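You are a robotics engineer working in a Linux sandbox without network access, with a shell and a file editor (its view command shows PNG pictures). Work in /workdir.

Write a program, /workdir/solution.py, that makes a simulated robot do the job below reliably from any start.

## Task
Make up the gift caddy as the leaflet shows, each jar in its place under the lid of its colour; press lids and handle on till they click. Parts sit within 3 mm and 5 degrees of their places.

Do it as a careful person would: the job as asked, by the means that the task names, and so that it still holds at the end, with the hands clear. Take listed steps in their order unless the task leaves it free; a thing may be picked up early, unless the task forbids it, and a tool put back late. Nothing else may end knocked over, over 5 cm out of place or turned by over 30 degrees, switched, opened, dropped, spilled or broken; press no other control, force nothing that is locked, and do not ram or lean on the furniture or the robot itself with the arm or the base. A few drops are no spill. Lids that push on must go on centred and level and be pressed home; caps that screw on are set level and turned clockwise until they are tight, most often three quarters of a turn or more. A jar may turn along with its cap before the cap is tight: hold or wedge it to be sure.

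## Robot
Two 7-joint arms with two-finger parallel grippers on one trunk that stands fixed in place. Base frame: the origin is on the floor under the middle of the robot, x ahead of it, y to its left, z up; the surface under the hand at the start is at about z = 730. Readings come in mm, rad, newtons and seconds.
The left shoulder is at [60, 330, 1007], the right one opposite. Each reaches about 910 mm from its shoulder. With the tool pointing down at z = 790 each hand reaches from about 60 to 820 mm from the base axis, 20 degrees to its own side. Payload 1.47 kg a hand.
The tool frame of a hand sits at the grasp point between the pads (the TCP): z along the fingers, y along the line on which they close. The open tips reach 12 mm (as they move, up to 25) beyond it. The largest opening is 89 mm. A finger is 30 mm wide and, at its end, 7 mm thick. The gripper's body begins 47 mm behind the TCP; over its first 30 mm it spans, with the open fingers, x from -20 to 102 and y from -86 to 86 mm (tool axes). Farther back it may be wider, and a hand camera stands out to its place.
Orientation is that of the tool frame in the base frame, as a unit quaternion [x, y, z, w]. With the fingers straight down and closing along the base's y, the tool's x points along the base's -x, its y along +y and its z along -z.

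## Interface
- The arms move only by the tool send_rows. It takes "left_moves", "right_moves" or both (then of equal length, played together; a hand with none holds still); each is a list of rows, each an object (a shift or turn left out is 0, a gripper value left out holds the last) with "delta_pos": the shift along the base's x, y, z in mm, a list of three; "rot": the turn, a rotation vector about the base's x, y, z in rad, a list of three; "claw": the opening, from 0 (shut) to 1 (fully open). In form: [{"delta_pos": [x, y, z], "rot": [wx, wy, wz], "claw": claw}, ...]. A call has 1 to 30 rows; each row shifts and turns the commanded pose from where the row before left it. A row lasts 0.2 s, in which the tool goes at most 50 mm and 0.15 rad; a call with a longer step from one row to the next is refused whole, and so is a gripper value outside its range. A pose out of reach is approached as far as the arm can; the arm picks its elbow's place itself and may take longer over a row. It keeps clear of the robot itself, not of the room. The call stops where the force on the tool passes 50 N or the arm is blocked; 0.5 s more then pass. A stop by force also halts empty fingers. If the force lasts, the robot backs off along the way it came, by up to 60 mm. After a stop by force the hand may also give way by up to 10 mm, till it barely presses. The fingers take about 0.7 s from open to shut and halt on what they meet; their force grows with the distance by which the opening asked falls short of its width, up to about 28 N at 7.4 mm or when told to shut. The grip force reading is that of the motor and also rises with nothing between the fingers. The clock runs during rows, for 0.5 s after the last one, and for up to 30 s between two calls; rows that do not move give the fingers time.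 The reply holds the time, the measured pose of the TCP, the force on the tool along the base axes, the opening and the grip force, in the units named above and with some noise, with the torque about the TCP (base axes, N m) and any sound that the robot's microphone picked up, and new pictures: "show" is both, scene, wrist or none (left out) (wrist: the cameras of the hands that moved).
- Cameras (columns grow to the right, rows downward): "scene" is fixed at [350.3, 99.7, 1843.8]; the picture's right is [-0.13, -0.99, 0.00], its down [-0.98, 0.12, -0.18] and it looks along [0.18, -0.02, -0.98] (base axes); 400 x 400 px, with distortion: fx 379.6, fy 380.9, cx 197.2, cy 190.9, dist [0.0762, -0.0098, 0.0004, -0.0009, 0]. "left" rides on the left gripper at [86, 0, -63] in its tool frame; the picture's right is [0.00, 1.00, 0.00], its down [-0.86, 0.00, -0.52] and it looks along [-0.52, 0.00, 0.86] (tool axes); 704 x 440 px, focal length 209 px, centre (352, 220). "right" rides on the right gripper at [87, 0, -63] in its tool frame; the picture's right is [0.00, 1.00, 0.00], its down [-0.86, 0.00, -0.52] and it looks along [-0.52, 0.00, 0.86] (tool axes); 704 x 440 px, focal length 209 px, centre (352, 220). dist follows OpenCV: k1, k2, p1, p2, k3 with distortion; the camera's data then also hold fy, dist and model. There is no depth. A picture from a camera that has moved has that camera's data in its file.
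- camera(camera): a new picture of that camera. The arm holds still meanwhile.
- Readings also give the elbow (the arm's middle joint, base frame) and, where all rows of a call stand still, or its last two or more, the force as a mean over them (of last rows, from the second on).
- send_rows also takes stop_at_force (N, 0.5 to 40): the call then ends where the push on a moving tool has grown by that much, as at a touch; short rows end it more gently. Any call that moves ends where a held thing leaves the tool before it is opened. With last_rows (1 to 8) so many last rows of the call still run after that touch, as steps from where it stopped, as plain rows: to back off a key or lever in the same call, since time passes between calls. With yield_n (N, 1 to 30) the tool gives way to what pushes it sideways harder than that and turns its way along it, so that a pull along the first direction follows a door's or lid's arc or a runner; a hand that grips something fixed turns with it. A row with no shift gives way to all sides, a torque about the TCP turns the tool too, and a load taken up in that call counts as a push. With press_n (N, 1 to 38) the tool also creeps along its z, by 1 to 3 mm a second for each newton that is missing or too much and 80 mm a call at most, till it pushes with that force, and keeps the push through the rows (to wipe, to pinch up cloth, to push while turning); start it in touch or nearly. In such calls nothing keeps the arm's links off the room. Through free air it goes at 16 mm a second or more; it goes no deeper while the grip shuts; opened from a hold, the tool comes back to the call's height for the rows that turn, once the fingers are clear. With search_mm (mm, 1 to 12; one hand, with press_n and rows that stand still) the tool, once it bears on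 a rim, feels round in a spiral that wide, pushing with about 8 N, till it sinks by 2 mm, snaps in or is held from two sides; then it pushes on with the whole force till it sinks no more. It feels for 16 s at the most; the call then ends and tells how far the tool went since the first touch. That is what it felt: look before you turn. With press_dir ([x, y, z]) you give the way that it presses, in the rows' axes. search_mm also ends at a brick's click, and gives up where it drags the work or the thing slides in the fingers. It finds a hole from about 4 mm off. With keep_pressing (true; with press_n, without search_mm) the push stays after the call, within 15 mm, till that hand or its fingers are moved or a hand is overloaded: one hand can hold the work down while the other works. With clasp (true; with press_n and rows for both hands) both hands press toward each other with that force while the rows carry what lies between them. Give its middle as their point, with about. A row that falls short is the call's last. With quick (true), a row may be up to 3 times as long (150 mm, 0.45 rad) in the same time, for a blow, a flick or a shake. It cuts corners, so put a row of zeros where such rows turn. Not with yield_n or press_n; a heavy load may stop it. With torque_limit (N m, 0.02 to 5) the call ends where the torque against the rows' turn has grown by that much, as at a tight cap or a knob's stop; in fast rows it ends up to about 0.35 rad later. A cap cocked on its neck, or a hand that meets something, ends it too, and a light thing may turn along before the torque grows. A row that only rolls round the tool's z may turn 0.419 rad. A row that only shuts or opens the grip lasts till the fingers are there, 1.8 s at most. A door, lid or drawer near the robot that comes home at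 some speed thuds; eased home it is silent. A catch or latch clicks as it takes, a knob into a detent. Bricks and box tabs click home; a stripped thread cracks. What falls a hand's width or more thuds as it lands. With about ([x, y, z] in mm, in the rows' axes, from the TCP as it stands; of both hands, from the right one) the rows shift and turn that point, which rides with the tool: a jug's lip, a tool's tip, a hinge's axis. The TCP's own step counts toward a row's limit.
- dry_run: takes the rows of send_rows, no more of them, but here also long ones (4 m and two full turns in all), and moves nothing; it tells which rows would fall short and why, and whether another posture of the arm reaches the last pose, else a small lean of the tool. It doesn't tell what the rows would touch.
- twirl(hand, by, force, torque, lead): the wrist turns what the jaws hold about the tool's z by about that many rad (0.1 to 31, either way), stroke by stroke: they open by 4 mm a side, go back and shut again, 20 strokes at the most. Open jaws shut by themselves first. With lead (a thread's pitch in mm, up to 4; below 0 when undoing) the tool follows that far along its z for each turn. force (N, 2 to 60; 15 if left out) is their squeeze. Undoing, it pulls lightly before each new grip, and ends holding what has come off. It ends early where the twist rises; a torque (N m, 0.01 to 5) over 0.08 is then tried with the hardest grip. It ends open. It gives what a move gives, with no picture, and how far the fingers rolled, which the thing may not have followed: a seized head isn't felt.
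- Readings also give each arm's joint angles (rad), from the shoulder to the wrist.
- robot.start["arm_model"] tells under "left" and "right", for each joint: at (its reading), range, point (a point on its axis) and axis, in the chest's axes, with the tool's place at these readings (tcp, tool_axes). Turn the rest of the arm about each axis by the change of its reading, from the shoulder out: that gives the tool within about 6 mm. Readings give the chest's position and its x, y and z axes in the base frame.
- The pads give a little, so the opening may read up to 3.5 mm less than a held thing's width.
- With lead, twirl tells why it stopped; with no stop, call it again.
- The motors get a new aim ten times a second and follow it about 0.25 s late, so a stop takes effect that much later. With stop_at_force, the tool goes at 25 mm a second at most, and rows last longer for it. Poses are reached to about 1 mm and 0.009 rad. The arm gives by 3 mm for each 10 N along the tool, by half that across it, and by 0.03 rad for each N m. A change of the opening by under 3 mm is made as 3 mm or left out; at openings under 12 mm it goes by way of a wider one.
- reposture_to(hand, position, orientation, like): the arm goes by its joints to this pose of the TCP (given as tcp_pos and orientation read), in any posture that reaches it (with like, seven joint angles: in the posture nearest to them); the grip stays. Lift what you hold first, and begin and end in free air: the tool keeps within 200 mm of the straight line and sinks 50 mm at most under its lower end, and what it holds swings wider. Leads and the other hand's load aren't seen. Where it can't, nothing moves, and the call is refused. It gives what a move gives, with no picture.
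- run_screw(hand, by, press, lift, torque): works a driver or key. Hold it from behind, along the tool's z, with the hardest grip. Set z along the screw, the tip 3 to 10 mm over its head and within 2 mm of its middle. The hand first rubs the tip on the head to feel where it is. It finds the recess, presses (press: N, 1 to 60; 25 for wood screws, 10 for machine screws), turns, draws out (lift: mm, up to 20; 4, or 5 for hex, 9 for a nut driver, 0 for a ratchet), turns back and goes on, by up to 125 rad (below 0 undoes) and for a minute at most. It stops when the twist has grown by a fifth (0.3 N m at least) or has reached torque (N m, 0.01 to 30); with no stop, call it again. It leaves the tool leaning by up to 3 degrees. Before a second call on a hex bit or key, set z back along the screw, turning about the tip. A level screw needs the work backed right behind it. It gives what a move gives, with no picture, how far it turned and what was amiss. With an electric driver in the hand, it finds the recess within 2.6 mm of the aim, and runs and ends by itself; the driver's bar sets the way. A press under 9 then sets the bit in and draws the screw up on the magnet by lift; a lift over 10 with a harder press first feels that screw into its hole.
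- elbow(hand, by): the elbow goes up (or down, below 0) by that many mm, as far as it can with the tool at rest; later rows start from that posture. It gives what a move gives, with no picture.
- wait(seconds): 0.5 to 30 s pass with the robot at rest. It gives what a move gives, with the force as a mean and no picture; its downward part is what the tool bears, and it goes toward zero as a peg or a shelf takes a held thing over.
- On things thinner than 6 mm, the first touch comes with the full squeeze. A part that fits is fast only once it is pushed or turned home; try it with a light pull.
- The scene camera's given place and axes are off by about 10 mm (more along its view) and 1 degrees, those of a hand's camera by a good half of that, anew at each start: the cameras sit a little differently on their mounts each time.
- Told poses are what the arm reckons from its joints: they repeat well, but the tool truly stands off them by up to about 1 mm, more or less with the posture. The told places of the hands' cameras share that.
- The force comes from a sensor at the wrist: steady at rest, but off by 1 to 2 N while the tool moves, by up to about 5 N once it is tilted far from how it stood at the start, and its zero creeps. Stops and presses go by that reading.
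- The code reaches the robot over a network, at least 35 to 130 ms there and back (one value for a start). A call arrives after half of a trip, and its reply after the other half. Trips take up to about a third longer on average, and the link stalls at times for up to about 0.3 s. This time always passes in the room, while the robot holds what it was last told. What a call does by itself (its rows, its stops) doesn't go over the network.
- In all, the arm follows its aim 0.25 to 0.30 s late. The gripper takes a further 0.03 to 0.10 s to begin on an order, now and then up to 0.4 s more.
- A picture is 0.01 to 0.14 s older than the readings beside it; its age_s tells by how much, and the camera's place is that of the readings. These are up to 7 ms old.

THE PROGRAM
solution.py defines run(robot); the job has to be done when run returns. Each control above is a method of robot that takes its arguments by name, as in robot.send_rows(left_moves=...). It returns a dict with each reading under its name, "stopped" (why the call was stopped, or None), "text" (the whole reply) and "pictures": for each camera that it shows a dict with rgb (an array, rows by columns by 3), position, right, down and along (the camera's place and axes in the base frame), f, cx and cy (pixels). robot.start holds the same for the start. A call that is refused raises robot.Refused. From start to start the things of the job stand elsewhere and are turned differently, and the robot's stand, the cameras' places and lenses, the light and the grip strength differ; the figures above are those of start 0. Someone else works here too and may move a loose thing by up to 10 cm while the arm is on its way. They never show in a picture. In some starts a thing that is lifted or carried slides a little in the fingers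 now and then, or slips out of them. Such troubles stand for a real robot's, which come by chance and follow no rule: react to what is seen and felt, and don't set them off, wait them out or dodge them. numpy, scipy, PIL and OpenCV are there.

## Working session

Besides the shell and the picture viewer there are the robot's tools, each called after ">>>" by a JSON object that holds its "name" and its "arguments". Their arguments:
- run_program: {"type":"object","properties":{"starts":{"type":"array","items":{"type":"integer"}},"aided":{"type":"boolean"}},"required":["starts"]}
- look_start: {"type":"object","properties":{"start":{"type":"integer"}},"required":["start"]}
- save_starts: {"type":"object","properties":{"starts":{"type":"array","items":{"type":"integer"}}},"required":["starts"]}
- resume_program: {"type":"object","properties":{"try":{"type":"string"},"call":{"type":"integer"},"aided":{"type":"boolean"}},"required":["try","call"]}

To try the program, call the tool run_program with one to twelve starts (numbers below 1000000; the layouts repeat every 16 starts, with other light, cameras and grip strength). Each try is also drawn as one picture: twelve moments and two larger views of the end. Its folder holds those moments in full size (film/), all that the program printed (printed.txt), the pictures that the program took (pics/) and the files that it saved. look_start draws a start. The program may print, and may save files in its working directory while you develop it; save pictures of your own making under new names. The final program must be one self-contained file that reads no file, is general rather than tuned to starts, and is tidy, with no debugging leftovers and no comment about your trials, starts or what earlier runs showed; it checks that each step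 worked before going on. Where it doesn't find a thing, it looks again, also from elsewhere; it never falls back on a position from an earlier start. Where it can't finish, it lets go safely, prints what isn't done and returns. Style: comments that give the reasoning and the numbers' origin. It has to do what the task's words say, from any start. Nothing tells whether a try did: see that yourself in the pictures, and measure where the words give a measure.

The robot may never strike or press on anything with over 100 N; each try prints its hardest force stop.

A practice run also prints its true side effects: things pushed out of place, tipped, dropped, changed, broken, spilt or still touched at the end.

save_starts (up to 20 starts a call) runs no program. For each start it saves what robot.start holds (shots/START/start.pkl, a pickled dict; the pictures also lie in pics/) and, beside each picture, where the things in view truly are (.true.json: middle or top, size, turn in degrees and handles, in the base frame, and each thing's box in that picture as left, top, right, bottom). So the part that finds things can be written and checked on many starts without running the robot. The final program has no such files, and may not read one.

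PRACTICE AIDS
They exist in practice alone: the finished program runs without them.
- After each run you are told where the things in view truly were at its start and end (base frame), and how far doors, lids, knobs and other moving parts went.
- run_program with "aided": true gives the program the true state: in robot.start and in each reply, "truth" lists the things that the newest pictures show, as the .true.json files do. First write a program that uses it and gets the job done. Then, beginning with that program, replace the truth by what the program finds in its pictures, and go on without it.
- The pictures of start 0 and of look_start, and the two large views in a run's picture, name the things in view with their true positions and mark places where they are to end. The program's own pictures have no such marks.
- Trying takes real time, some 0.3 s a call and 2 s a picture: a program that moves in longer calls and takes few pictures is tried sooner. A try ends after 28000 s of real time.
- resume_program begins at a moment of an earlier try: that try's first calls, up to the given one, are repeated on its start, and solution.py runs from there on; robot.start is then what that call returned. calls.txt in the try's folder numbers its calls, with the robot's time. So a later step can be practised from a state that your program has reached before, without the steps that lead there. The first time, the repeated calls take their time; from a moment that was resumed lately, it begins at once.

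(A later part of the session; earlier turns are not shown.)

>>> {"name": "run_program", "arguments": {"starts": [106,107,108,109,110,111,112,113,114,115,116,117]}}

```text
start 106: the program ran to its end; ended at 836 s after 426 calls; force stops 0; side effects: none; picture: runs/047_start106/film.png
truly, at the start (base frame, mm): gift caddy middle [716.0, 80.0, 753.0], turned -90.0 degrees; long divider middle [590.0, 80.0, 754.0], turned -90.0 degrees; short divider middle [510.0, 80.0, 754.0], turned -90.0 degrees; short divider middle [550.0, 80.0, 754.0], turned -90.0 degrees; red cracker jar middle [738.0, 269.0, 765.0], turned -142.0 degrees; yellow cracker jar middle [705.0, 433.0, 765.0], turned -54.0 degrees; green cracker jar middle [882.0, 439.0, 765.0], turned 31.0 degrees; pink cracker jar middle [548.0, 372.0, 765.0], turned 120.0 degrees; blue cracker jar middle [451.0, 433.0, 765.0], turned 26.0 degrees; orange cracker jar middle [382.0, 155.0, 765.0], turned 13.0 degrees; gift card middle [810.0, 325.0, 768.0], turned -90.0 degrees; red jar lid middle [407.0, -86.0, 737.0], turned -165.0 degrees; yellow jar lid middle [753.0, -155.0, 737.0], turned 104.0 degrees; green jar lid middle [434.0, 6.0, 737.0], turned -84.0 degrees; pink jar lid middle [655.0, -119.0, 737.0], turned -88.0 degrees; blue jar lid middle [555.0, -162.0, 737.0], turned -159.0 degrees
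truly, at the end (base frame, mm): gift caddy middle [714.0, 85.0, 753.0], turned -90.0 degrees; long divider middle [718.0, 85.0, 756.0], turned -90.0 degrees; short divider middle [718.0, 49.0, 756.0], turned 0.0 degrees; short divider middle [718.0, 121.0, 756.0], turned -1.0 degrees; red cracker jar middle [753.0, 157.0, 771.0], turned -142.0 degrees; yellow cracker jar middle [754.0, 86.0, 771.0], turned -100.0 degrees; green cracker jar middle [753.0, 13.0, 771.0], turned 28.0 degrees; pink cracker jar middle [682.0, 158.0, 771.0], turned 106.0 degrees; blue cracker jar middle [681.0, 86.0, 771.0], turned -34.0 degrees; orange cracker jar middle [680.0, 13.0, 771.0], turned -3.0 degrees; gift card middle [639.0, 86.0, 768.0], turned -90.0 degrees; red jar lid middle [753.0, 157.0, 803.0], turned -166.0 degrees; yellow jar lid middle [754.0, 86.0, 803.0], turned 132.0 degrees; green jar lid middle [753.0, 13.0, 803.0], turned -85.0 degrees; pink jar lid middle [682.0, 158.0, 803.0], turned -87.0 degrees; blue jar lid middle [681.0, 86.0, 803.0], turned -157.0 degrees
Trying again: the long divider slipped out of the fingers.
Trying again: the long divider doesn't go into its slot.
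Trying again: the fingers missed the green lid.
Trying again: the green lid has been moved.

start 107: the program ran to its end; ended at 697 s after 359 calls; force stops 0; side effects: none; picture: runs/047_start107/film.png
truly, at the start (base frame, mm): gift caddy middle [725.0, 120.0, 753.0], turned -80.0 degrees; long divider middle [590.0, 130.0, 754.0], turned -90.0 degrees; short divider middle [510.0, 130.0, 754.0], turned -90.0 degrees; short divider middle [550.0, 130.0, 754.0], turned -90.0 degrees; red cracker jar middle [553.0, 287.0, 765.0], turned 68.0 degrees; yellow cracker jar middle [423.0, 244.0, 765.0], turned 3.0 degrees; green cracker jar middle [787.0, 517.0, 765.0], turned 150.0 degrees; pink cracker jar middle [604.0, 466.0, 765.0], turned 106.0 degrees; blue cracker jar middle [563.0, 382.0, 765.0], turned -111.0 degrees; orange cracker jar middle [382.0, 350.0, 765.0], turned -29.0 degrees; gift card middle [810.0, 375.0, 768.0], turned -90.0 degrees; red jar lid middle [561.0, -161.0, 737.0], turned -93.0 degrees; yellow jar lid middle [564.0, -70.0, 737.0], turned 153.0 degrees; green jar lid middle [378.0, -108.0, 737.0], turned -171.0 degrees; pink jar lid middle [419.0, 106.0, 737.0], turned 166.0 degrees; blue jar lid middle [843.0, -92.0, 737.0], turned 175.0 degrees
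truly, at the end (base frame, mm): gift caddy middle [708.0, 125.0, 753.0], turned -98.0 degrees; long divider middle [712.0, 124.0, 756.0], turned -98.0 degrees; short divider middle [707.0, 88.0, 756.0], turned -8.0 degrees; short divider middle [718.0, 159.0, 756.0], turned -8.0 degrees; red cracker jar middle [757.0, 189.0, 771.0], turned 67.0 degrees; yellow cracker jar middle [748.0, 118.0, 771.0], turned -28.0 degrees; green cracker jar middle [737.0, 47.0, 771.0], turned 135.0 degrees; pink cracker jar middle [686.0, 200.0, 771.0], turned 76.0 degrees; blue cracker jar middle [676.0, 130.0, 771.0], turned -81.0 degrees; orange cracker jar middle [666.0, 57.0, 771.0], turned -74.0 degrees; gift card middle [634.0, 134.0, 768.0], turned -98.0 degrees; red jar lid middle [757.0, 189.0, 803.0], turned -78.0 degrees; yellow jar lid middle [748.0, 118.0, 803.0], turned 138.0 degrees; green jar lid middle [737.0, 47.0, 803.0], turned -171.0 degrees; pink jar lid middle [686.0, 200.0, 803.0], turned 152.0 degrees; blue jar lid middle [676.0, 130.0, 803.0], turned -156.0 degrees

start 108: the program ran to its end; ended at 980 s after 490 calls; force stops 0; side effects: none; picture: runs/047_start108/film.png
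truly, at the start (base frame, mm): gift caddy middle [733.0, 85.0, 753.0], turned -96.0 degrees; long divider middle [590.0, 80.0, 754.0], turned -90.0 degrees; short divider middle [510.0, 80.0, 754.0], turned -90.0 degrees; short divider middle [550.0, 80.0, 754.0], turned -90.0 degrees; red cracker jar middle [712.0, 303.0, 765.0], turned -167.0 degrees; yellow cracker jar middle [450.0, 312.0, 765.0], turned -145.0 degrees; green cracker jar middle [784.0, 411.0, 765.0], turned 126.0 degrees; pink cracker jar middle [530.0, 210.0, 765.0], turned 67.0 degrees; blue cracker jar middle [574.0, 298.0, 765.0], turned -85.0 degrees; orange cracker jar middle [621.0, 405.0, 765.0], turned -119.0 degrees; gift card middle [810.0, 325.0, 768.0], turned -90.0 degrees; red jar lid middle [372.0, 31.0, 737.0], turned 52.0 degrees; yellow jar lid middle [737.0, -133.0, 737.0], turned 112.0 degrees; green jar lid middle [563.0, -89.0, 737.0], turned -108.0 degrees; pink jar lid middle [433.0, -116.0, 737.0], turned -53.0 degrees; blue jar lid middle [645.0, -146.0, 737.0], turned -91.0 degrees
truly, at the end (base frame, mm): gift caddy middle [719.0, 87.0, 753.0], turned -93.0 degrees; long divider middle [723.0, 87.0, 756.0], turned -93.0 degrees; short divider middle [722.0, 51.0, 756.0], turned -3.0 degrees; short divider middle [726.0, 123.0, 756.0], turned -3.0 degrees; red cracker jar middle [764.0, 156.0, 771.0], turned 178.0 degrees; yellow cracker jar middle [760.0, 86.0, 771.0], turned -176.0 degrees; green cracker jar middle [757.0, 14.0, 771.0], turned 96.0 degrees; pink cracker jar middle [693.0, 162.0, 771.0], turned 66.0 degrees; blue cracker jar middle [688.0, 88.0, 771.0], turned -130.0 degrees; orange cracker jar middle [685.0, 17.0, 771.0], turned -166.0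 degrees; gift card middle [645.0, 91.0, 768.0], turned -93.0 degrees; red jar lid middle [764.0, 156.0, 803.0], turned 82.0 degrees; yellow jar lid middle [760.0, 86.0, 803.0], turned 142.0 degrees; green jar lid middle [757.0, 14.0, 803.0], turned -93.0 degrees; pink jar lid middle [693.0, 162.0, 803.0], turned -53.0 degrees; blue jar lid middle [688.0, 88.0, 803.0], turned -92.0 degrees
Trying again: the first short divider doesn't go into its slot.
Trying again: the first short divider doesn't go into its slot.
Trying again: the first short divider doesn't go into its slot.
Trying again: the first short divider doesn't go into its slot.
Trying again: the first short divider doesn't go into its slot.
Trying again: the handle sticks in its stand.

start 109: the program ran to its end; ended at 836 s after 421 calls; force stops 0; side effects: none; picture: runs/047_start109/film.png
truly, at the start (base frame, mm): gift caddy middle [738.0, 155.0, 753.0], turned -97.0 degrees; long divider middle [590.0, 130.0, 754.0], turned -90.0 degrees; short divider middle [510.0, 130.0, 754.0], turned -90.0 degrees; short divider middle [550.0, 130.0, 754.0], turned -90.0 degrees; red cracker jar middle [746.0, 390.0, 765.0], turned -150.0 degrees; yellow cracker jar middle [653.0, 509.0, 765.0], turned -56.0 degrees; green cracker jar middle [893.0, 452.0, 765.0], turned 14.0 degrees; pink cracker jar middle [495.0, 449.0, 765.0], turned 44.0 degrees; blue cracker jar middle [657.0, 350.0, 765.0], turned 74.0 degrees; orange cracker jar middle [452.0, 248.0, 765.0], turned -175.0 degrees; gift card middle [810.0, 375.0, 768.0], turned -90.0 degrees; red jar lid middle [717.0, -40.0, 737.0], turned 14.0 degrees; yellow jar lid middle [783.0, -158.0, 737.0], turned 165.0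 degrees; green jar lid middle [612.0, -153.0, 737.0], turned -109.0 degrees; pink jar lid middle [386.0, -52.0, 737.0], turned 114.0 degrees; blue jar lid middle [600.0, -311.0, 737.0], turned -88.0 degrees
truly, at the end (base frame, mm): gift caddy middle [737.0, 158.0, 753.0], turned -98.0 degrees; long divider middle [741.0, 157.0, 756.0], turned -98.0 degrees; short divider middle [736.0, 122.0, 756.0], turned -7.0 degrees; short divider middle [746.0, 193.0, 756.0], turned -8.0 degrees; red cracker jar middle [786.0, 225.0, 771.0], turned -151.0 degrees; yellow cracker jar middle [777.0, 153.0, 771.0], turned -56.0 degrees; green cracker jar middle [767.0, 82.0, 771.0], turned -2.0 degrees; pink cracker jar middle [714.0, 234.0, 771.0], turned 33.0 degrees; blue cracker jar middle [704.0, 161.0, 771.0], turned 104.0 degrees; orange cracker jar middle [695.0, 92.0, 771.0], turned 154.0 degrees; gift card middle [663.0, 168.0, 768.0], turned -97.0 degrees; red jar lid middle [786.0, 225.0, 803.0], turned 43.0 degrees; yellow jar lid middle [777.0, 153.0, 803.0], turned -151.0 degrees; green jar lid middle [767.0, 82.0, 803.0], turned -79.0 degrees; pink jar lid middle [714.0, 234.0, 803.0], turned 114.0 degrees; blue jar lid middle [704.0, 161.0, 803.0], turned 16.0 degrees
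Trying again: the pink jar slipped out of the fingers.
Trying again: the blue lid has been moved.

start 110: the program ran to its end; ended at 702 s after 374 calls; force stops 0; side effects: none; picture: runs/047_start110/film.png
truly, at the start (base frame, mm): gift caddy middle [733.0, 122.0, 753.0], turned -105.0 degrees; long divider middle [590.0, 80.0, 754.0], turned -90.0 degrees; short divider middle [510.0, 80.0, 754.0], turned -90.0 degrees; short divider middle [550.0, 80.0, 754.0], turned -90.0 degrees; red cracker jar middle [573.0, 292.0, 765.0], turned 87.0 degrees; yellow cracker jar middle [536.0, 431.0, 765.0], turned -161.0 degrees; green cracker jar middle [754.0, 421.0, 765.0], turned 136.0 degrees; pink cracker jar middle [411.0, 224.0, 765.0], turned 113.0 degrees; blue cracker jar middle [656.0, 367.0, 765.0], turned 68.0 degrees; orange cracker jar middle [445.0, 325.0, 765.0], turned 159.0 degrees; gift card middle [810.0, 325.0, 768.0], turned -90.0 degrees; red jar lid middle [396.0, -126.0, 737.0], turned -172.0 degrees; yellow jar lid middle [721.0, -210.0, 737.0], turned -84.0 degrees; green jar lid middle [426.0, 43.0, 737.0], turned 0.0 degrees; pink jar lid middle [781.0, -112.0, 737.0], turned -133.0 degrees; blue jar lid middle [885.0, -198.0, 737.0], turned -55.0 degrees
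truly, at the end (base frame, mm): gift caddy middle [733.0, 125.0, 753.0], turned -105.0 degrees; long divider middle [737.0, 123.0, 756.0], turned -105.0 degrees; short divider middle [728.0, 89.0, 756.0], turned -15.0 degrees; short divider middle [747.0, 158.0, 756.0], turned -16.0 degrees; red cracker jar middle [790.0, 183.0, 771.0], turned 73.0 degrees; yellow cracker jar middle [772.0, 115.0, 771.0], turned -161.0 degrees; green cracker jar middle [754.0, 45.0, 771.0], turned 76.0 degrees; pink cracker jar middle [721.0, 204.0, 771.0], turned 112.0 degrees; blue cracker jar middle [703.0, 134.0, 771.0], turned 98.0 degrees; orange cracker jar middle [686.0, 63.0, 771.0], turned 99.0 degrees; gift card middle [662.0, 143.0, 768.0], turned -105.0 degrees; red jar lid middle [790.0, 183.0, 803.0], turned -142.0 degrees; yellow jar lid middle [772.0, 115.0, 803.0], turned -24.0 degrees; green jar lid middle [754.0, 45.0, 803.0], turned -15.0 degrees; pink jar lid middle [721.0, 204.0, 803.0], turned -103.0 degrees; blue jar lid middle [703.0, 134.0, 803.0], turned -25.0 degrees

start 111: the program ran to its end; ended at 962 s after 462 calls; force stops 0; side effects: none; picture: runs/047_start111/film.png
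truly, at the start (base frame, mm): gift caddy middle [697.0, 50.0, 753.0], turned -90.0 degrees; long divider middle [590.0, 30.0, 754.0], turned -90.0 degrees; short divider middle [510.0, 30.0, 754.0], turned -90.0 degrees; short divider middle [550.0, 30.0, 754.0], turned -90.0 degrees; red cracker jar middle [725.0, 355.0, 765.0], turned -52.0 degrees; yellow cracker jar middle [590.0, 410.0, 765.0], turned -143.0 degrees; green cracker jar middle [333.0, 291.0, 765.0], turned 134.0 degrees; pink cracker jar middle [397.0, 136.0, 765.0], turned -106.0 degrees; blue cracker jar middle [645.0, 248.0, 765.0], turned 46.0 degrees; orange cracker jar middle [491.0, 214.0, 765.0], turned 22.0 degrees; gift card middle [810.0, 275.0, 768.0], turned -90.0 degrees; red jar lid middle [639.0, -143.0, 737.0], turned 11.0 degrees; yellow jar lid middle [532.0, -262.0, 737.0], turned 164.0 degrees; green jar lid middle [397.0, 38.0, 737.0], turned -62.0 degrees; pink jar lid middle [631.0, -269.0, 737.0], turned 82.0 degrees; blue jar lid middle [775.0, -161.0, 737.0], turned 121.0 degrees
truly, at the end (base frame, mm): gift caddy middle [694.0, 51.0, 753.0], turned -90.0 degrees; long divider middle [699.0, 50.0, 756.0], turned -90.0 degrees; short divider middle [699.0, 15.0, 756.0], turned 1.0 degrees; short divider middle [699.0, 87.0, 756.0], turned 0.0 degrees; red cracker jar middle [735.0, 123.0, 771.0], turned -69.0 degrees; yellow cracker jar middle [735.0, 51.0, 771.0], turned -91.0 degrees; green cracker jar middle [735.0, -21.0, 771.0], turned -169.0 degrees; pink cracker jar middle [661.0, 123.0, 771.0], turned -92.0 degrees; blue cracker jar middle [663.0, 51.0, 771.0], turned 14.0 degrees; orange cracker jar middle [664.0, -21.0, 771.0], turned 23.0 degrees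; gift card middle [620.0, 51.0, 768.0], turned -89.0 degrees; red jar lid middle [735.0, 123.0, 803.0], turned 10.0 degrees; yellow jar lid middle [735.0, 51.0, 803.0], turned -167.0 degrees; green jar lid middle [735.0, -21.0, 803.0], turned -63.0 degrees; pink jar lid middle [661.0, 123.0, 803.0], turned 111.0 degrees; blue jar lid middle [663.0, 51.0, 803.0], turned 149.0 degrees
Trying again: the yellow jar slipped out of the fingers.

start 112: the program ran to its end; ended at 701 s after 360 calls; force stops 0; side effects: none; picture: runs/047_start112/film.png
truly, at the start (base frame, mm): gift caddy middle [716.0, 80.0, 753.0], turned -90.0 degrees; long divider middle [590.0, 80.0, 754.0], turned -90.0 degrees; short divider middle [510.0, 80.0, 754.0], turned -90.0 degrees; short divider middle [550.0, 80.0, 754.0], turned -90.0 degrees; red cracker jar middle [742.0, 268.0, 765.0], turned 173.0 degrees; yellow cracker jar middle [538.0, 293.0, 765.0], turned -156.0 degrees; green cracker jar middle [659.0, 391.0, 765.0], turned 43.0 degrees; pink cracker jar middle [633.0, 262.0, 765.0], turned 178.0 degrees; blue cracker jar middle [431.0, 234.0, 765.0], turned -166.0 degrees; orange cracker jar middle [491.0, 425.0, 765.0], turned -156.0 degrees; gift card middle [810.0, 325.0, 768.0], turned -90.0 degrees; red jar lid middle [449.0, -240.0, 737.0], turned -152.0 degrees; yellow jar lid middle [844.0, -209.0, 737.0], turned 31.0 degrees; green jar lid middle [594.0, -104.0, 737.0], turned -96.0 degrees; pink jar lid middle [408.0, -28.0, 737.0], turned 45.0 degrees; blue jar lid middle [723.0, -121.0, 737.0], turned -73.0 degrees
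truly, at the end (base frame, mm): gift caddy middle [712.0, 83.0, 753.0], turned -91.0 degrees; long divider middle [717.0, 82.0, 756.0], turned -91.0 degrees; short divider middle [716.0, 47.0, 756.0], turned 0.0 degrees; short divider middle [717.0, 119.0, 756.0], turned -1.0 degrees; red cracker jar middle [752.0, 155.0, 771.0], turned 172.0 degrees; yellow cracker jar middle [752.0, 84.0, 771.0], turned 158.0 degrees; green cracker jar middle [752.0, 10.0, 771.0], turned -3.0 degrees; pink cracker jar middle [681.0, 154.0, 771.0], turned 177.0 degrees; blue cracker jar middle [682.0, 84.0, 771.0], turned 165.0 degrees; orange cracker jar middle [680.0, 11.0, 771.0], turned 142.0 degrees; gift card middle [638.0, 83.0, 768.0], turned -90.0 degrees; red jar lid middle [752.0, 155.0, 803.0], turned -123.0 degrees; yellow jar lid middle [752.0, 84.0, 803.0], turned 105.0 degrees; green jar lid middle [752.0, 10.0, 803.0], turned -97.0 degrees; pink jar lid middle [681.0, 154.0, 803.0], turned 44.0 degrees; blue jar lid middle [682.0, 84.0, 803.0], turned -43.0 degrees

start 113: the program ran to its end; ended at 917 s after 440 calls; force stops 0; side effects: none; picture: runs/047_start113/film.png
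truly, at the start (base frame, mm): gift caddy middle [732.0, 98.0, 753.0], turned -100.0 degrees; long divider middle [590.0, 80.0, 754.0], turned -90.0 degrees; short divider middle [510.0, 80.0, 754.0], turned -90.0 degrees; short divider middle [550.0, 80.0, 754.0], turned -90.0 degrees; red cracker jar middle [879.0, 427.0, 765.0], turned 43.0 degrees; yellow cracker jar middle [732.0, 437.0, 765.0], turned -165.0 degrees; green cracker jar middle [565.0, 259.0, 765.0], turned -34.0 degrees; pink cracker jar middle [427.0, 251.0, 765.0], turned 176.0 degrees; blue cracker jar middle [623.0, 368.0, 765.0], turned 138.0 degrees; orange cracker jar middle [523.0, 385.0, 765.0], turned -31.0 degrees; gift card middle [810.0, 325.0, 768.0], turned -90.0 degrees; red jar lid middle [464.0, -176.0, 737.0], turned -158.0 degrees; yellow jar lid middle [583.0, -216.0, 737.0], turned 41.0 degrees; green jar lid middle [423.0, 170.0, 737.0], turned -13.0 degrees; pink jar lid middle [442.0, 78.0, 737.0], turned -85.0 degrees; blue jar lid middle [622.0, -111.0, 737.0], turned 149.0 degrees
truly, at the end (base frame, mm): gift caddy middle [724.0, 99.0, 753.0], turned -99.0 degrees; long divider middle [728.0, 98.0, 756.0], turned -99.0 degrees; short divider middle [723.0, 63.0, 756.0], turned -9.0 degrees; short divider middle [733.0, 134.0, 756.0], turned -10.0 degrees; red cracker jar middle [775.0, 163.0, 771.0], turned 28.0 degrees; yellow cracker jar middle [763.0, 94.0, 771.0], turned -174.0 degrees; green cracker jar middle [752.0, 22.0, 771.0], turned -48.0 degrees; pink cracker jar middle [702.0, 174.0, 771.0], turned 177.0 degrees; blue cracker jar middle [690.0, 102.0, 771.0], turned 168.0 degrees; orange cracker jar middle [680.0, 34.0, 771.0], turned -91.0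 degrees; gift card middle [652.0, 111.0, 784.0], turned -99.0 degrees; red jar lid middle [775.0, 163.0, 803.0], turned -128.0 degrees; yellow jar lid middle [763.0, 94.0, 803.0], turned 56.0 degrees; green jar lid middle [752.0, 22.0, 803.0], turned -28.0 degrees; pink jar lid middle [702.0, 174.0, 803.0], turned -99.0 degrees; blue jar lid middle [690.0, 102.0, 803.0], turned 149.0 degrees
Trying again: the yellow jar has been moved.
Trying again: the orange jar has been moved.

start 114: the program ran to its end; ended at 891 s after 467 calls; force stops 0; side effects: none; picture: runs/047_start114/film.png
truly, at the start (base frame, mm): gift caddy middle [728.0, 65.0, 753.0], turned 77.0 degrees; long divider middle [590.0, 30.0, 754.0], turned -90.0 degrees; short divider middle [510.0, 30.0, 754.0], turned -90.0 degrees; short divider middle [550.0, 30.0, 754.0], turned -90.0 degrees; red cracker jar middle [443.0, 281.0, 765.0], turned 153.0 degrees; yellow cracker jar middle [681.0, 279.0, 765.0], turned 38.0 degrees; green cracker jar middle [388.0, 385.0, 765.0], turned 70.0 degrees; pink cracker jar middle [383.0, 114.0, 765.0], turned 168.0 degrees; blue cracker jar middle [567.0, 217.0, 765.0], turned 82.0 degrees; orange cracker jar middle [567.0, 388.0, 765.0], turned 28.0 degrees; gift card middle [810.0, 275.0, 768.0], turned -90.0 degrees; red jar lid middle [620.0, -411.0, 737.0], turned -90.0 degrees; yellow jar lid middle [348.0, -103.0, 737.0], turned -143.0 degrees; green jar lid middle [724.0, -396.0, 737.0], turned -96.0 degrees; pink jar lid middle [840.0, -275.0, 737.0], turned -7.0 degrees; blue jar lid middle [801.0, -164.0, 737.0], turned 121.0 degrees
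truly, at the end (base frame, mm): gift caddy middle [703.0, 70.0, 753.0], turned -98.0 degrees; long divider middle [707.0, 70.0, 756.0], turned -99.0 degrees; short divider middle [702.0, 34.0, 756.0], turned -8.0 degrees; short divider middle [713.0, 105.0, 756.0], turned -8.0 degrees; red cracker jar middle [752.0, 136.0, 771.0], turned 153.0 degrees; yellow cracker jar middle [743.0, 65.0, 771.0], turned 8.0 degrees; green cracker jar middle [733.0, -6.0, 771.0], turned 70.0 degrees; pink cracker jar middle [682.0, 147.0, 771.0], turned -177.0 degrees; blue cracker jar middle [672.0, 76.0, 771.0], turned 52.0 degrees; orange cracker jar middle [661.0, 4.0, 771.0], turned -18.0 degrees; gift card middle [629.0, 82.0, 768.0], turned -98.0 degrees; red jar lid middle [752.0, 136.0, 803.0], turned 30.0 degrees; yellow jar lid middle [743.0, 65.0, 803.0], turned -142.0 degrees; green jar lid middle [733.0, -6.0, 803.0], turned 39.0 degrees; pink jar lid middle [682.0, 147.0, 803.0], turned 68.0 degrees; blue jar lid middle [672.0, 76.0, 803.0], turned 134.0 degrees
Trying again: the blue lid has been moved.

start 115: the program ran to its end; ended at 764 s after 387 calls; force stops 0; side effects: none; picture: runs/047_start115/film.png
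truly, at the start (base frame, mm): gift caddy middle [713.0, 96.0, 753.0], turned -91.0 degrees; long divider middle [590.0, 80.0, 754.0], turned -90.0 degrees; short divider middle [510.0, 80.0, 754.0], turned -90.0 degrees; short divider middle [550.0, 80.0, 754.0], turned -90.0 degrees; red cracker jar middle [891.0, 326.0, 765.0], turned 104.0 degrees; yellow cracker jar middle [447.0, 117.0, 765.0], turned -30.0 degrees; green cracker jar middle [578.0, 252.0, 765.0], turned -165.0 degrees; pink cracker jar middle [475.0, 241.0, 765.0], turned -175.0 degrees; blue cracker jar middle [713.0, 400.0, 765.0], turned -92.0 degrees; orange cracker jar middle [486.0, 381.0, 765.0], turned -46.0 degrees; gift card middle [810.0, 325.0, 768.0], turned -90.0 degrees; red jar lid middle [353.0, -148.0, 737.0], turned 5.0 degrees; yellow jar lid middle [455.0, -99.0, 737.0], turned -161.0 degrees; green jar lid middle [428.0, 24.0, 737.0], turned -127.0 degrees; pink jar lid middle [640.0, -353.0, 737.0], turned -21.0 degrees; blue jar lid middle [614.0, -119.0, 737.0], turned -86.0 degrees
truly, at the end (base frame, mm): gift caddy middle [709.0, 99.0, 753.0], turned -92.0 degrees; long divider middle [714.0, 98.0, 756.0], turned -91.0 degrees; short divider middle [713.0, 63.0, 756.0], turned 179.0 degrees; short divider middle [715.0, 135.0, 756.0], turned -2.0 degrees; red cracker jar middle [751.0, 170.0, 771.0], turned 84.0 degrees; yellow cracker jar middle [750.0, 98.0, 771.0], turned -45.0 degrees; green cracker jar middle [748.0, 26.0, 771.0], turned 169.0 degrees; pink cracker jar middle [680.0, 173.0, 771.0], turned -175.0 degrees; blue cracker jar middle [679.0, 100.0, 771.0], turned -137.0 degrees; orange cracker jar middle [676.0, 28.0, 771.0], turned -91.0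 degrees; gift card middle [636.0, 101.0, 768.0], turned -91.0 degrees; red jar lid middle [751.0, 170.0, 803.0], turned 20.0 degrees; yellow jar lid middle [750.0, 98.0, 803.0], turned -160.0 degrees; green jar lid middle [748.0, 26.0, 803.0], turned -126.0 degrees; pink jar lid middle [680.0, 173.0, 803.0], turned 99.0 degrees; blue jar lid middle [679.0, 100.0, 803.0], turned -86.0 degrees
Trying again: the red jar has been moved.

start 116: the program ran to its end; ended at 782 s after 412 calls; force stops 0; side effects: none; picture: runs/047_start116/film.png
truly, at the start (base frame, mm): gift caddy middle [720.0, 28.0, 753.0], turned -90.0 degrees; long divider middle [590.0, 30.0, 754.0], turned -90.0 degrees; short divider middle [510.0, 30.0, 754.0], turned -90.0 degrees; short divider middle [550.0, 30.0, 754.0], turned -90.0 degrees; red cracker jar middle [747.0, 245.0, 765.0], turned 90.0 degrees; yellow cracker jar middle [650.0, 224.0, 765.0], turned -166.0 degrees; green cracker jar middle [694.0, 361.0, 765.0], turned 23.0 degrees; pink cracker jar middle [420.0, 126.0, 765.0], turned -140.0 degrees; blue cracker jar middle [603.0, 333.0, 765.0], turned 117.0 degrees; orange cracker jar middle [457.0, 234.0, 765.0], turned 142.0 degrees; gift card middle [810.0, 275.0, 768.0], turned -90.0 degrees; red jar lid middle [429.0, 14.0, 737.0], turned 160.0 degrees; yellow jar lid middle [760.0, -206.0, 737.0], turned -22.0 degrees; green jar lid middle [516.0, -142.0, 737.0], turned -119.0 degrees; pink jar lid middle [341.0, -133.0, 737.0], turned -175.0 degrees; blue jar lid middle [672.0, -172.0, 737.0], turned 78.0 degrees
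truly, at the end (base frame, mm): gift caddy middle [715.0, 31.0, 753.0], turned -91.0 degrees; long divider middle [719.0, 31.0, 756.0], turned -91.0 degrees; short divider middle [719.0, -5.0, 756.0], turned 179.0 degrees; short divider middle [720.0, 67.0, 756.0], turned -1.0 degrees; red cracker jar middle [757.0, 101.0, 771.0], turned 90.0 degrees; yellow cracker jar middle [757.0, 31.0, 771.0], turned 165.0 degrees; green cracker jar middle [755.0, -40.0, 771.0], turned -18.0 degrees; pink cracker jar middle [685.0, 103.0, 771.0], turned -140.0 degrees; blue cracker jar middle [682.0, 31.0, 771.0], turned 72.0 degrees; orange cracker jar middle [682.0, -41.0, 771.0], turned 142.0 degrees; gift card middle [641.0, 33.0, 768.0], turned -91.0 degrees; red jar lid middle [757.0, 101.0, 803.0], turned 161.0 degrees; yellow jar lid middle [757.0, 31.0, 803.0], turned 8.0 degrees; green jar lid middle [755.0, -40.0, 803.0], turned -104.0 degrees; pink jar lid middle [685.0, 103.0, 803.0], turned -159.0 degrees; blue jar lid middle [682.0, 31.0, 803.0], turned 103.0 degrees
Trying again: the second short divider doesn't go into its slot.
Trying again: the blue lid has been moved.

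start 117: the program ran to its end; ended at 739 s after 381 calls; force stops 0; side effects: none; picture: runs/047_start117/film.png
truly, at the start (base frame, mm): gift caddy middle [716.0, 76.0, 753.0], turned -89.0 degrees; long divider middle [590.0, 80.0, 754.0], turned -90.0 degrees; short divider middle [510.0, 80.0, 754.0], turned -90.0 degrees; short divider middle [550.0, 80.0, 754.0], turned -90.0 degrees; red cracker jar middle [858.0, 432.0, 765.0], turned -74.0 degrees; yellow cracker jar middle [725.0, 421.0, 765.0], turned -144.0 degrees; green cracker jar middle [386.0, 355.0, 765.0], turned -164.0 degrees; pink cracker jar middle [629.0, 298.0, 765.0], turned -15.0 degrees; blue cracker jar middle [539.0, 262.0, 765.0], turned 118.0 degrees; orange cracker jar middle [520.0, 437.0, 765.0], turned -63.0 degrees; gift card middle [810.0, 325.0, 768.0], turned -90.0 degrees; red jar lid middle [408.0, -163.0, 737.0], turned -160.0 degrees; yellow jar lid middle [433.0, 27.0, 737.0], turned 90.0 degrees; green jar lid middle [694.0, -107.0, 737.0], turned 178.0 degrees; pink jar lid middle [592.0, -122.0, 737.0], turned -103.0 degrees; blue jar lid middle [874.0, -142.0, 737.0], turned 26.0 degrees
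truly, at the end (base frame, mm): gift caddy middle [713.0, 77.0, 753.0], turned -90.0 degrees; long divider middle [717.0, 77.0, 756.0], turned -90.0 degrees; short divider middle [718.0, 41.0, 756.0], turned 0.0 degrees; short divider middle [718.0, 112.0, 756.0], turned 0.0 degrees; red cracker jar middle [753.0, 148.0, 771.0], turned -104.0 degrees; yellow cracker jar middle [753.0, 76.0, 771.0], turned 170.0 degrees; green cracker jar middle [754.0, 6.0, 771.0], turned -150.0 degrees; pink cracker jar middle [681.0, 149.0, 771.0], turned -30.0 degrees; blue cracker jar middle [682.0, 77.0, 771.0], turned 88.0 degrees; orange cracker jar middle [682.0, 6.0, 771.0], turned -124.0 degrees; gift card middle [638.0, 77.0, 768.0], turned -90.0 degrees; red jar lid middle [753.0, 148.0, 803.0], turned -161.0 degrees; yellow jar lid middle [753.0, 76.0, 803.0], turned 90.0 degrees; green jar lid middle [754.0, 6.0, 803.0], turned -167.0 degrees; pink jar lid middle [681.0, 149.0, 803.0], turned -103.0 degrees; blue jar lid middle [682.0, 77.0, 803.0], turned 72.0 degrees
```

```bash
cd /workdir; ls; ls runs | tail -20; wc -l solution.py src/*; cmp solution.py old/solution_047.py && echo same
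```

```text
ba.py
build.py
cal.pkl
cal0.pkl
cases.py
common.py
dbg.txt
dev_log.py
dv.py
ed.py
ev.py
exp.py
finds.py
kin.py
lib.py
logs.py
mc.py
mcd.py
mkcases.py
mkworlds.py
mkworlds2.py
old
ortho.py
pics
rp.py
runs
shots
show.py
solution.py
src
start0
survey_tmp.py
sv.py
t_bias.py
t_cal.py
t_col.py
t_find.py
t_fing.py
t_foot.py
t_id.py
t_inhand.py
t_loc.py
t_lying.py
t_map.py
t_plan.py
t_search.py
t_shape.py
t_shape2.py
t_show.py
t_slide.py
t_slips.py
t_tmp.py
t_tmp2.py
t_track.py
t_up.py
tl.py
tmp
tr.py
v
x_cfg.py
x_drop.py
x_rack.py
x_rack2.py
x_start.py
044_start95
044_start96
044_start97
044_start98
044_start99
045_start94
046_start104
046_start94
047_start106
047_start107
047_start108
047_start109
047_start110
047_start111
047_start112
047_start113
047_start114
047_start115
047_start116
047_start117
  2397 solution.py
   104 src/10_geometry.py
    74 src/20_kinematics.py
   157 src/30_solids.py
    90 src/35_kit.py
    62 src/40_hand.py
   157 src/50_vision.py
    71 src/55_calibration.py
    64 src/60_search.py
   184 src/62_reading.py
   160 src/65_things.py
   166 src/70_arm.py
   278 src/75_table.py
   140 src/80_planning.py
   720 src/90_job.py
  4824 total
same
```

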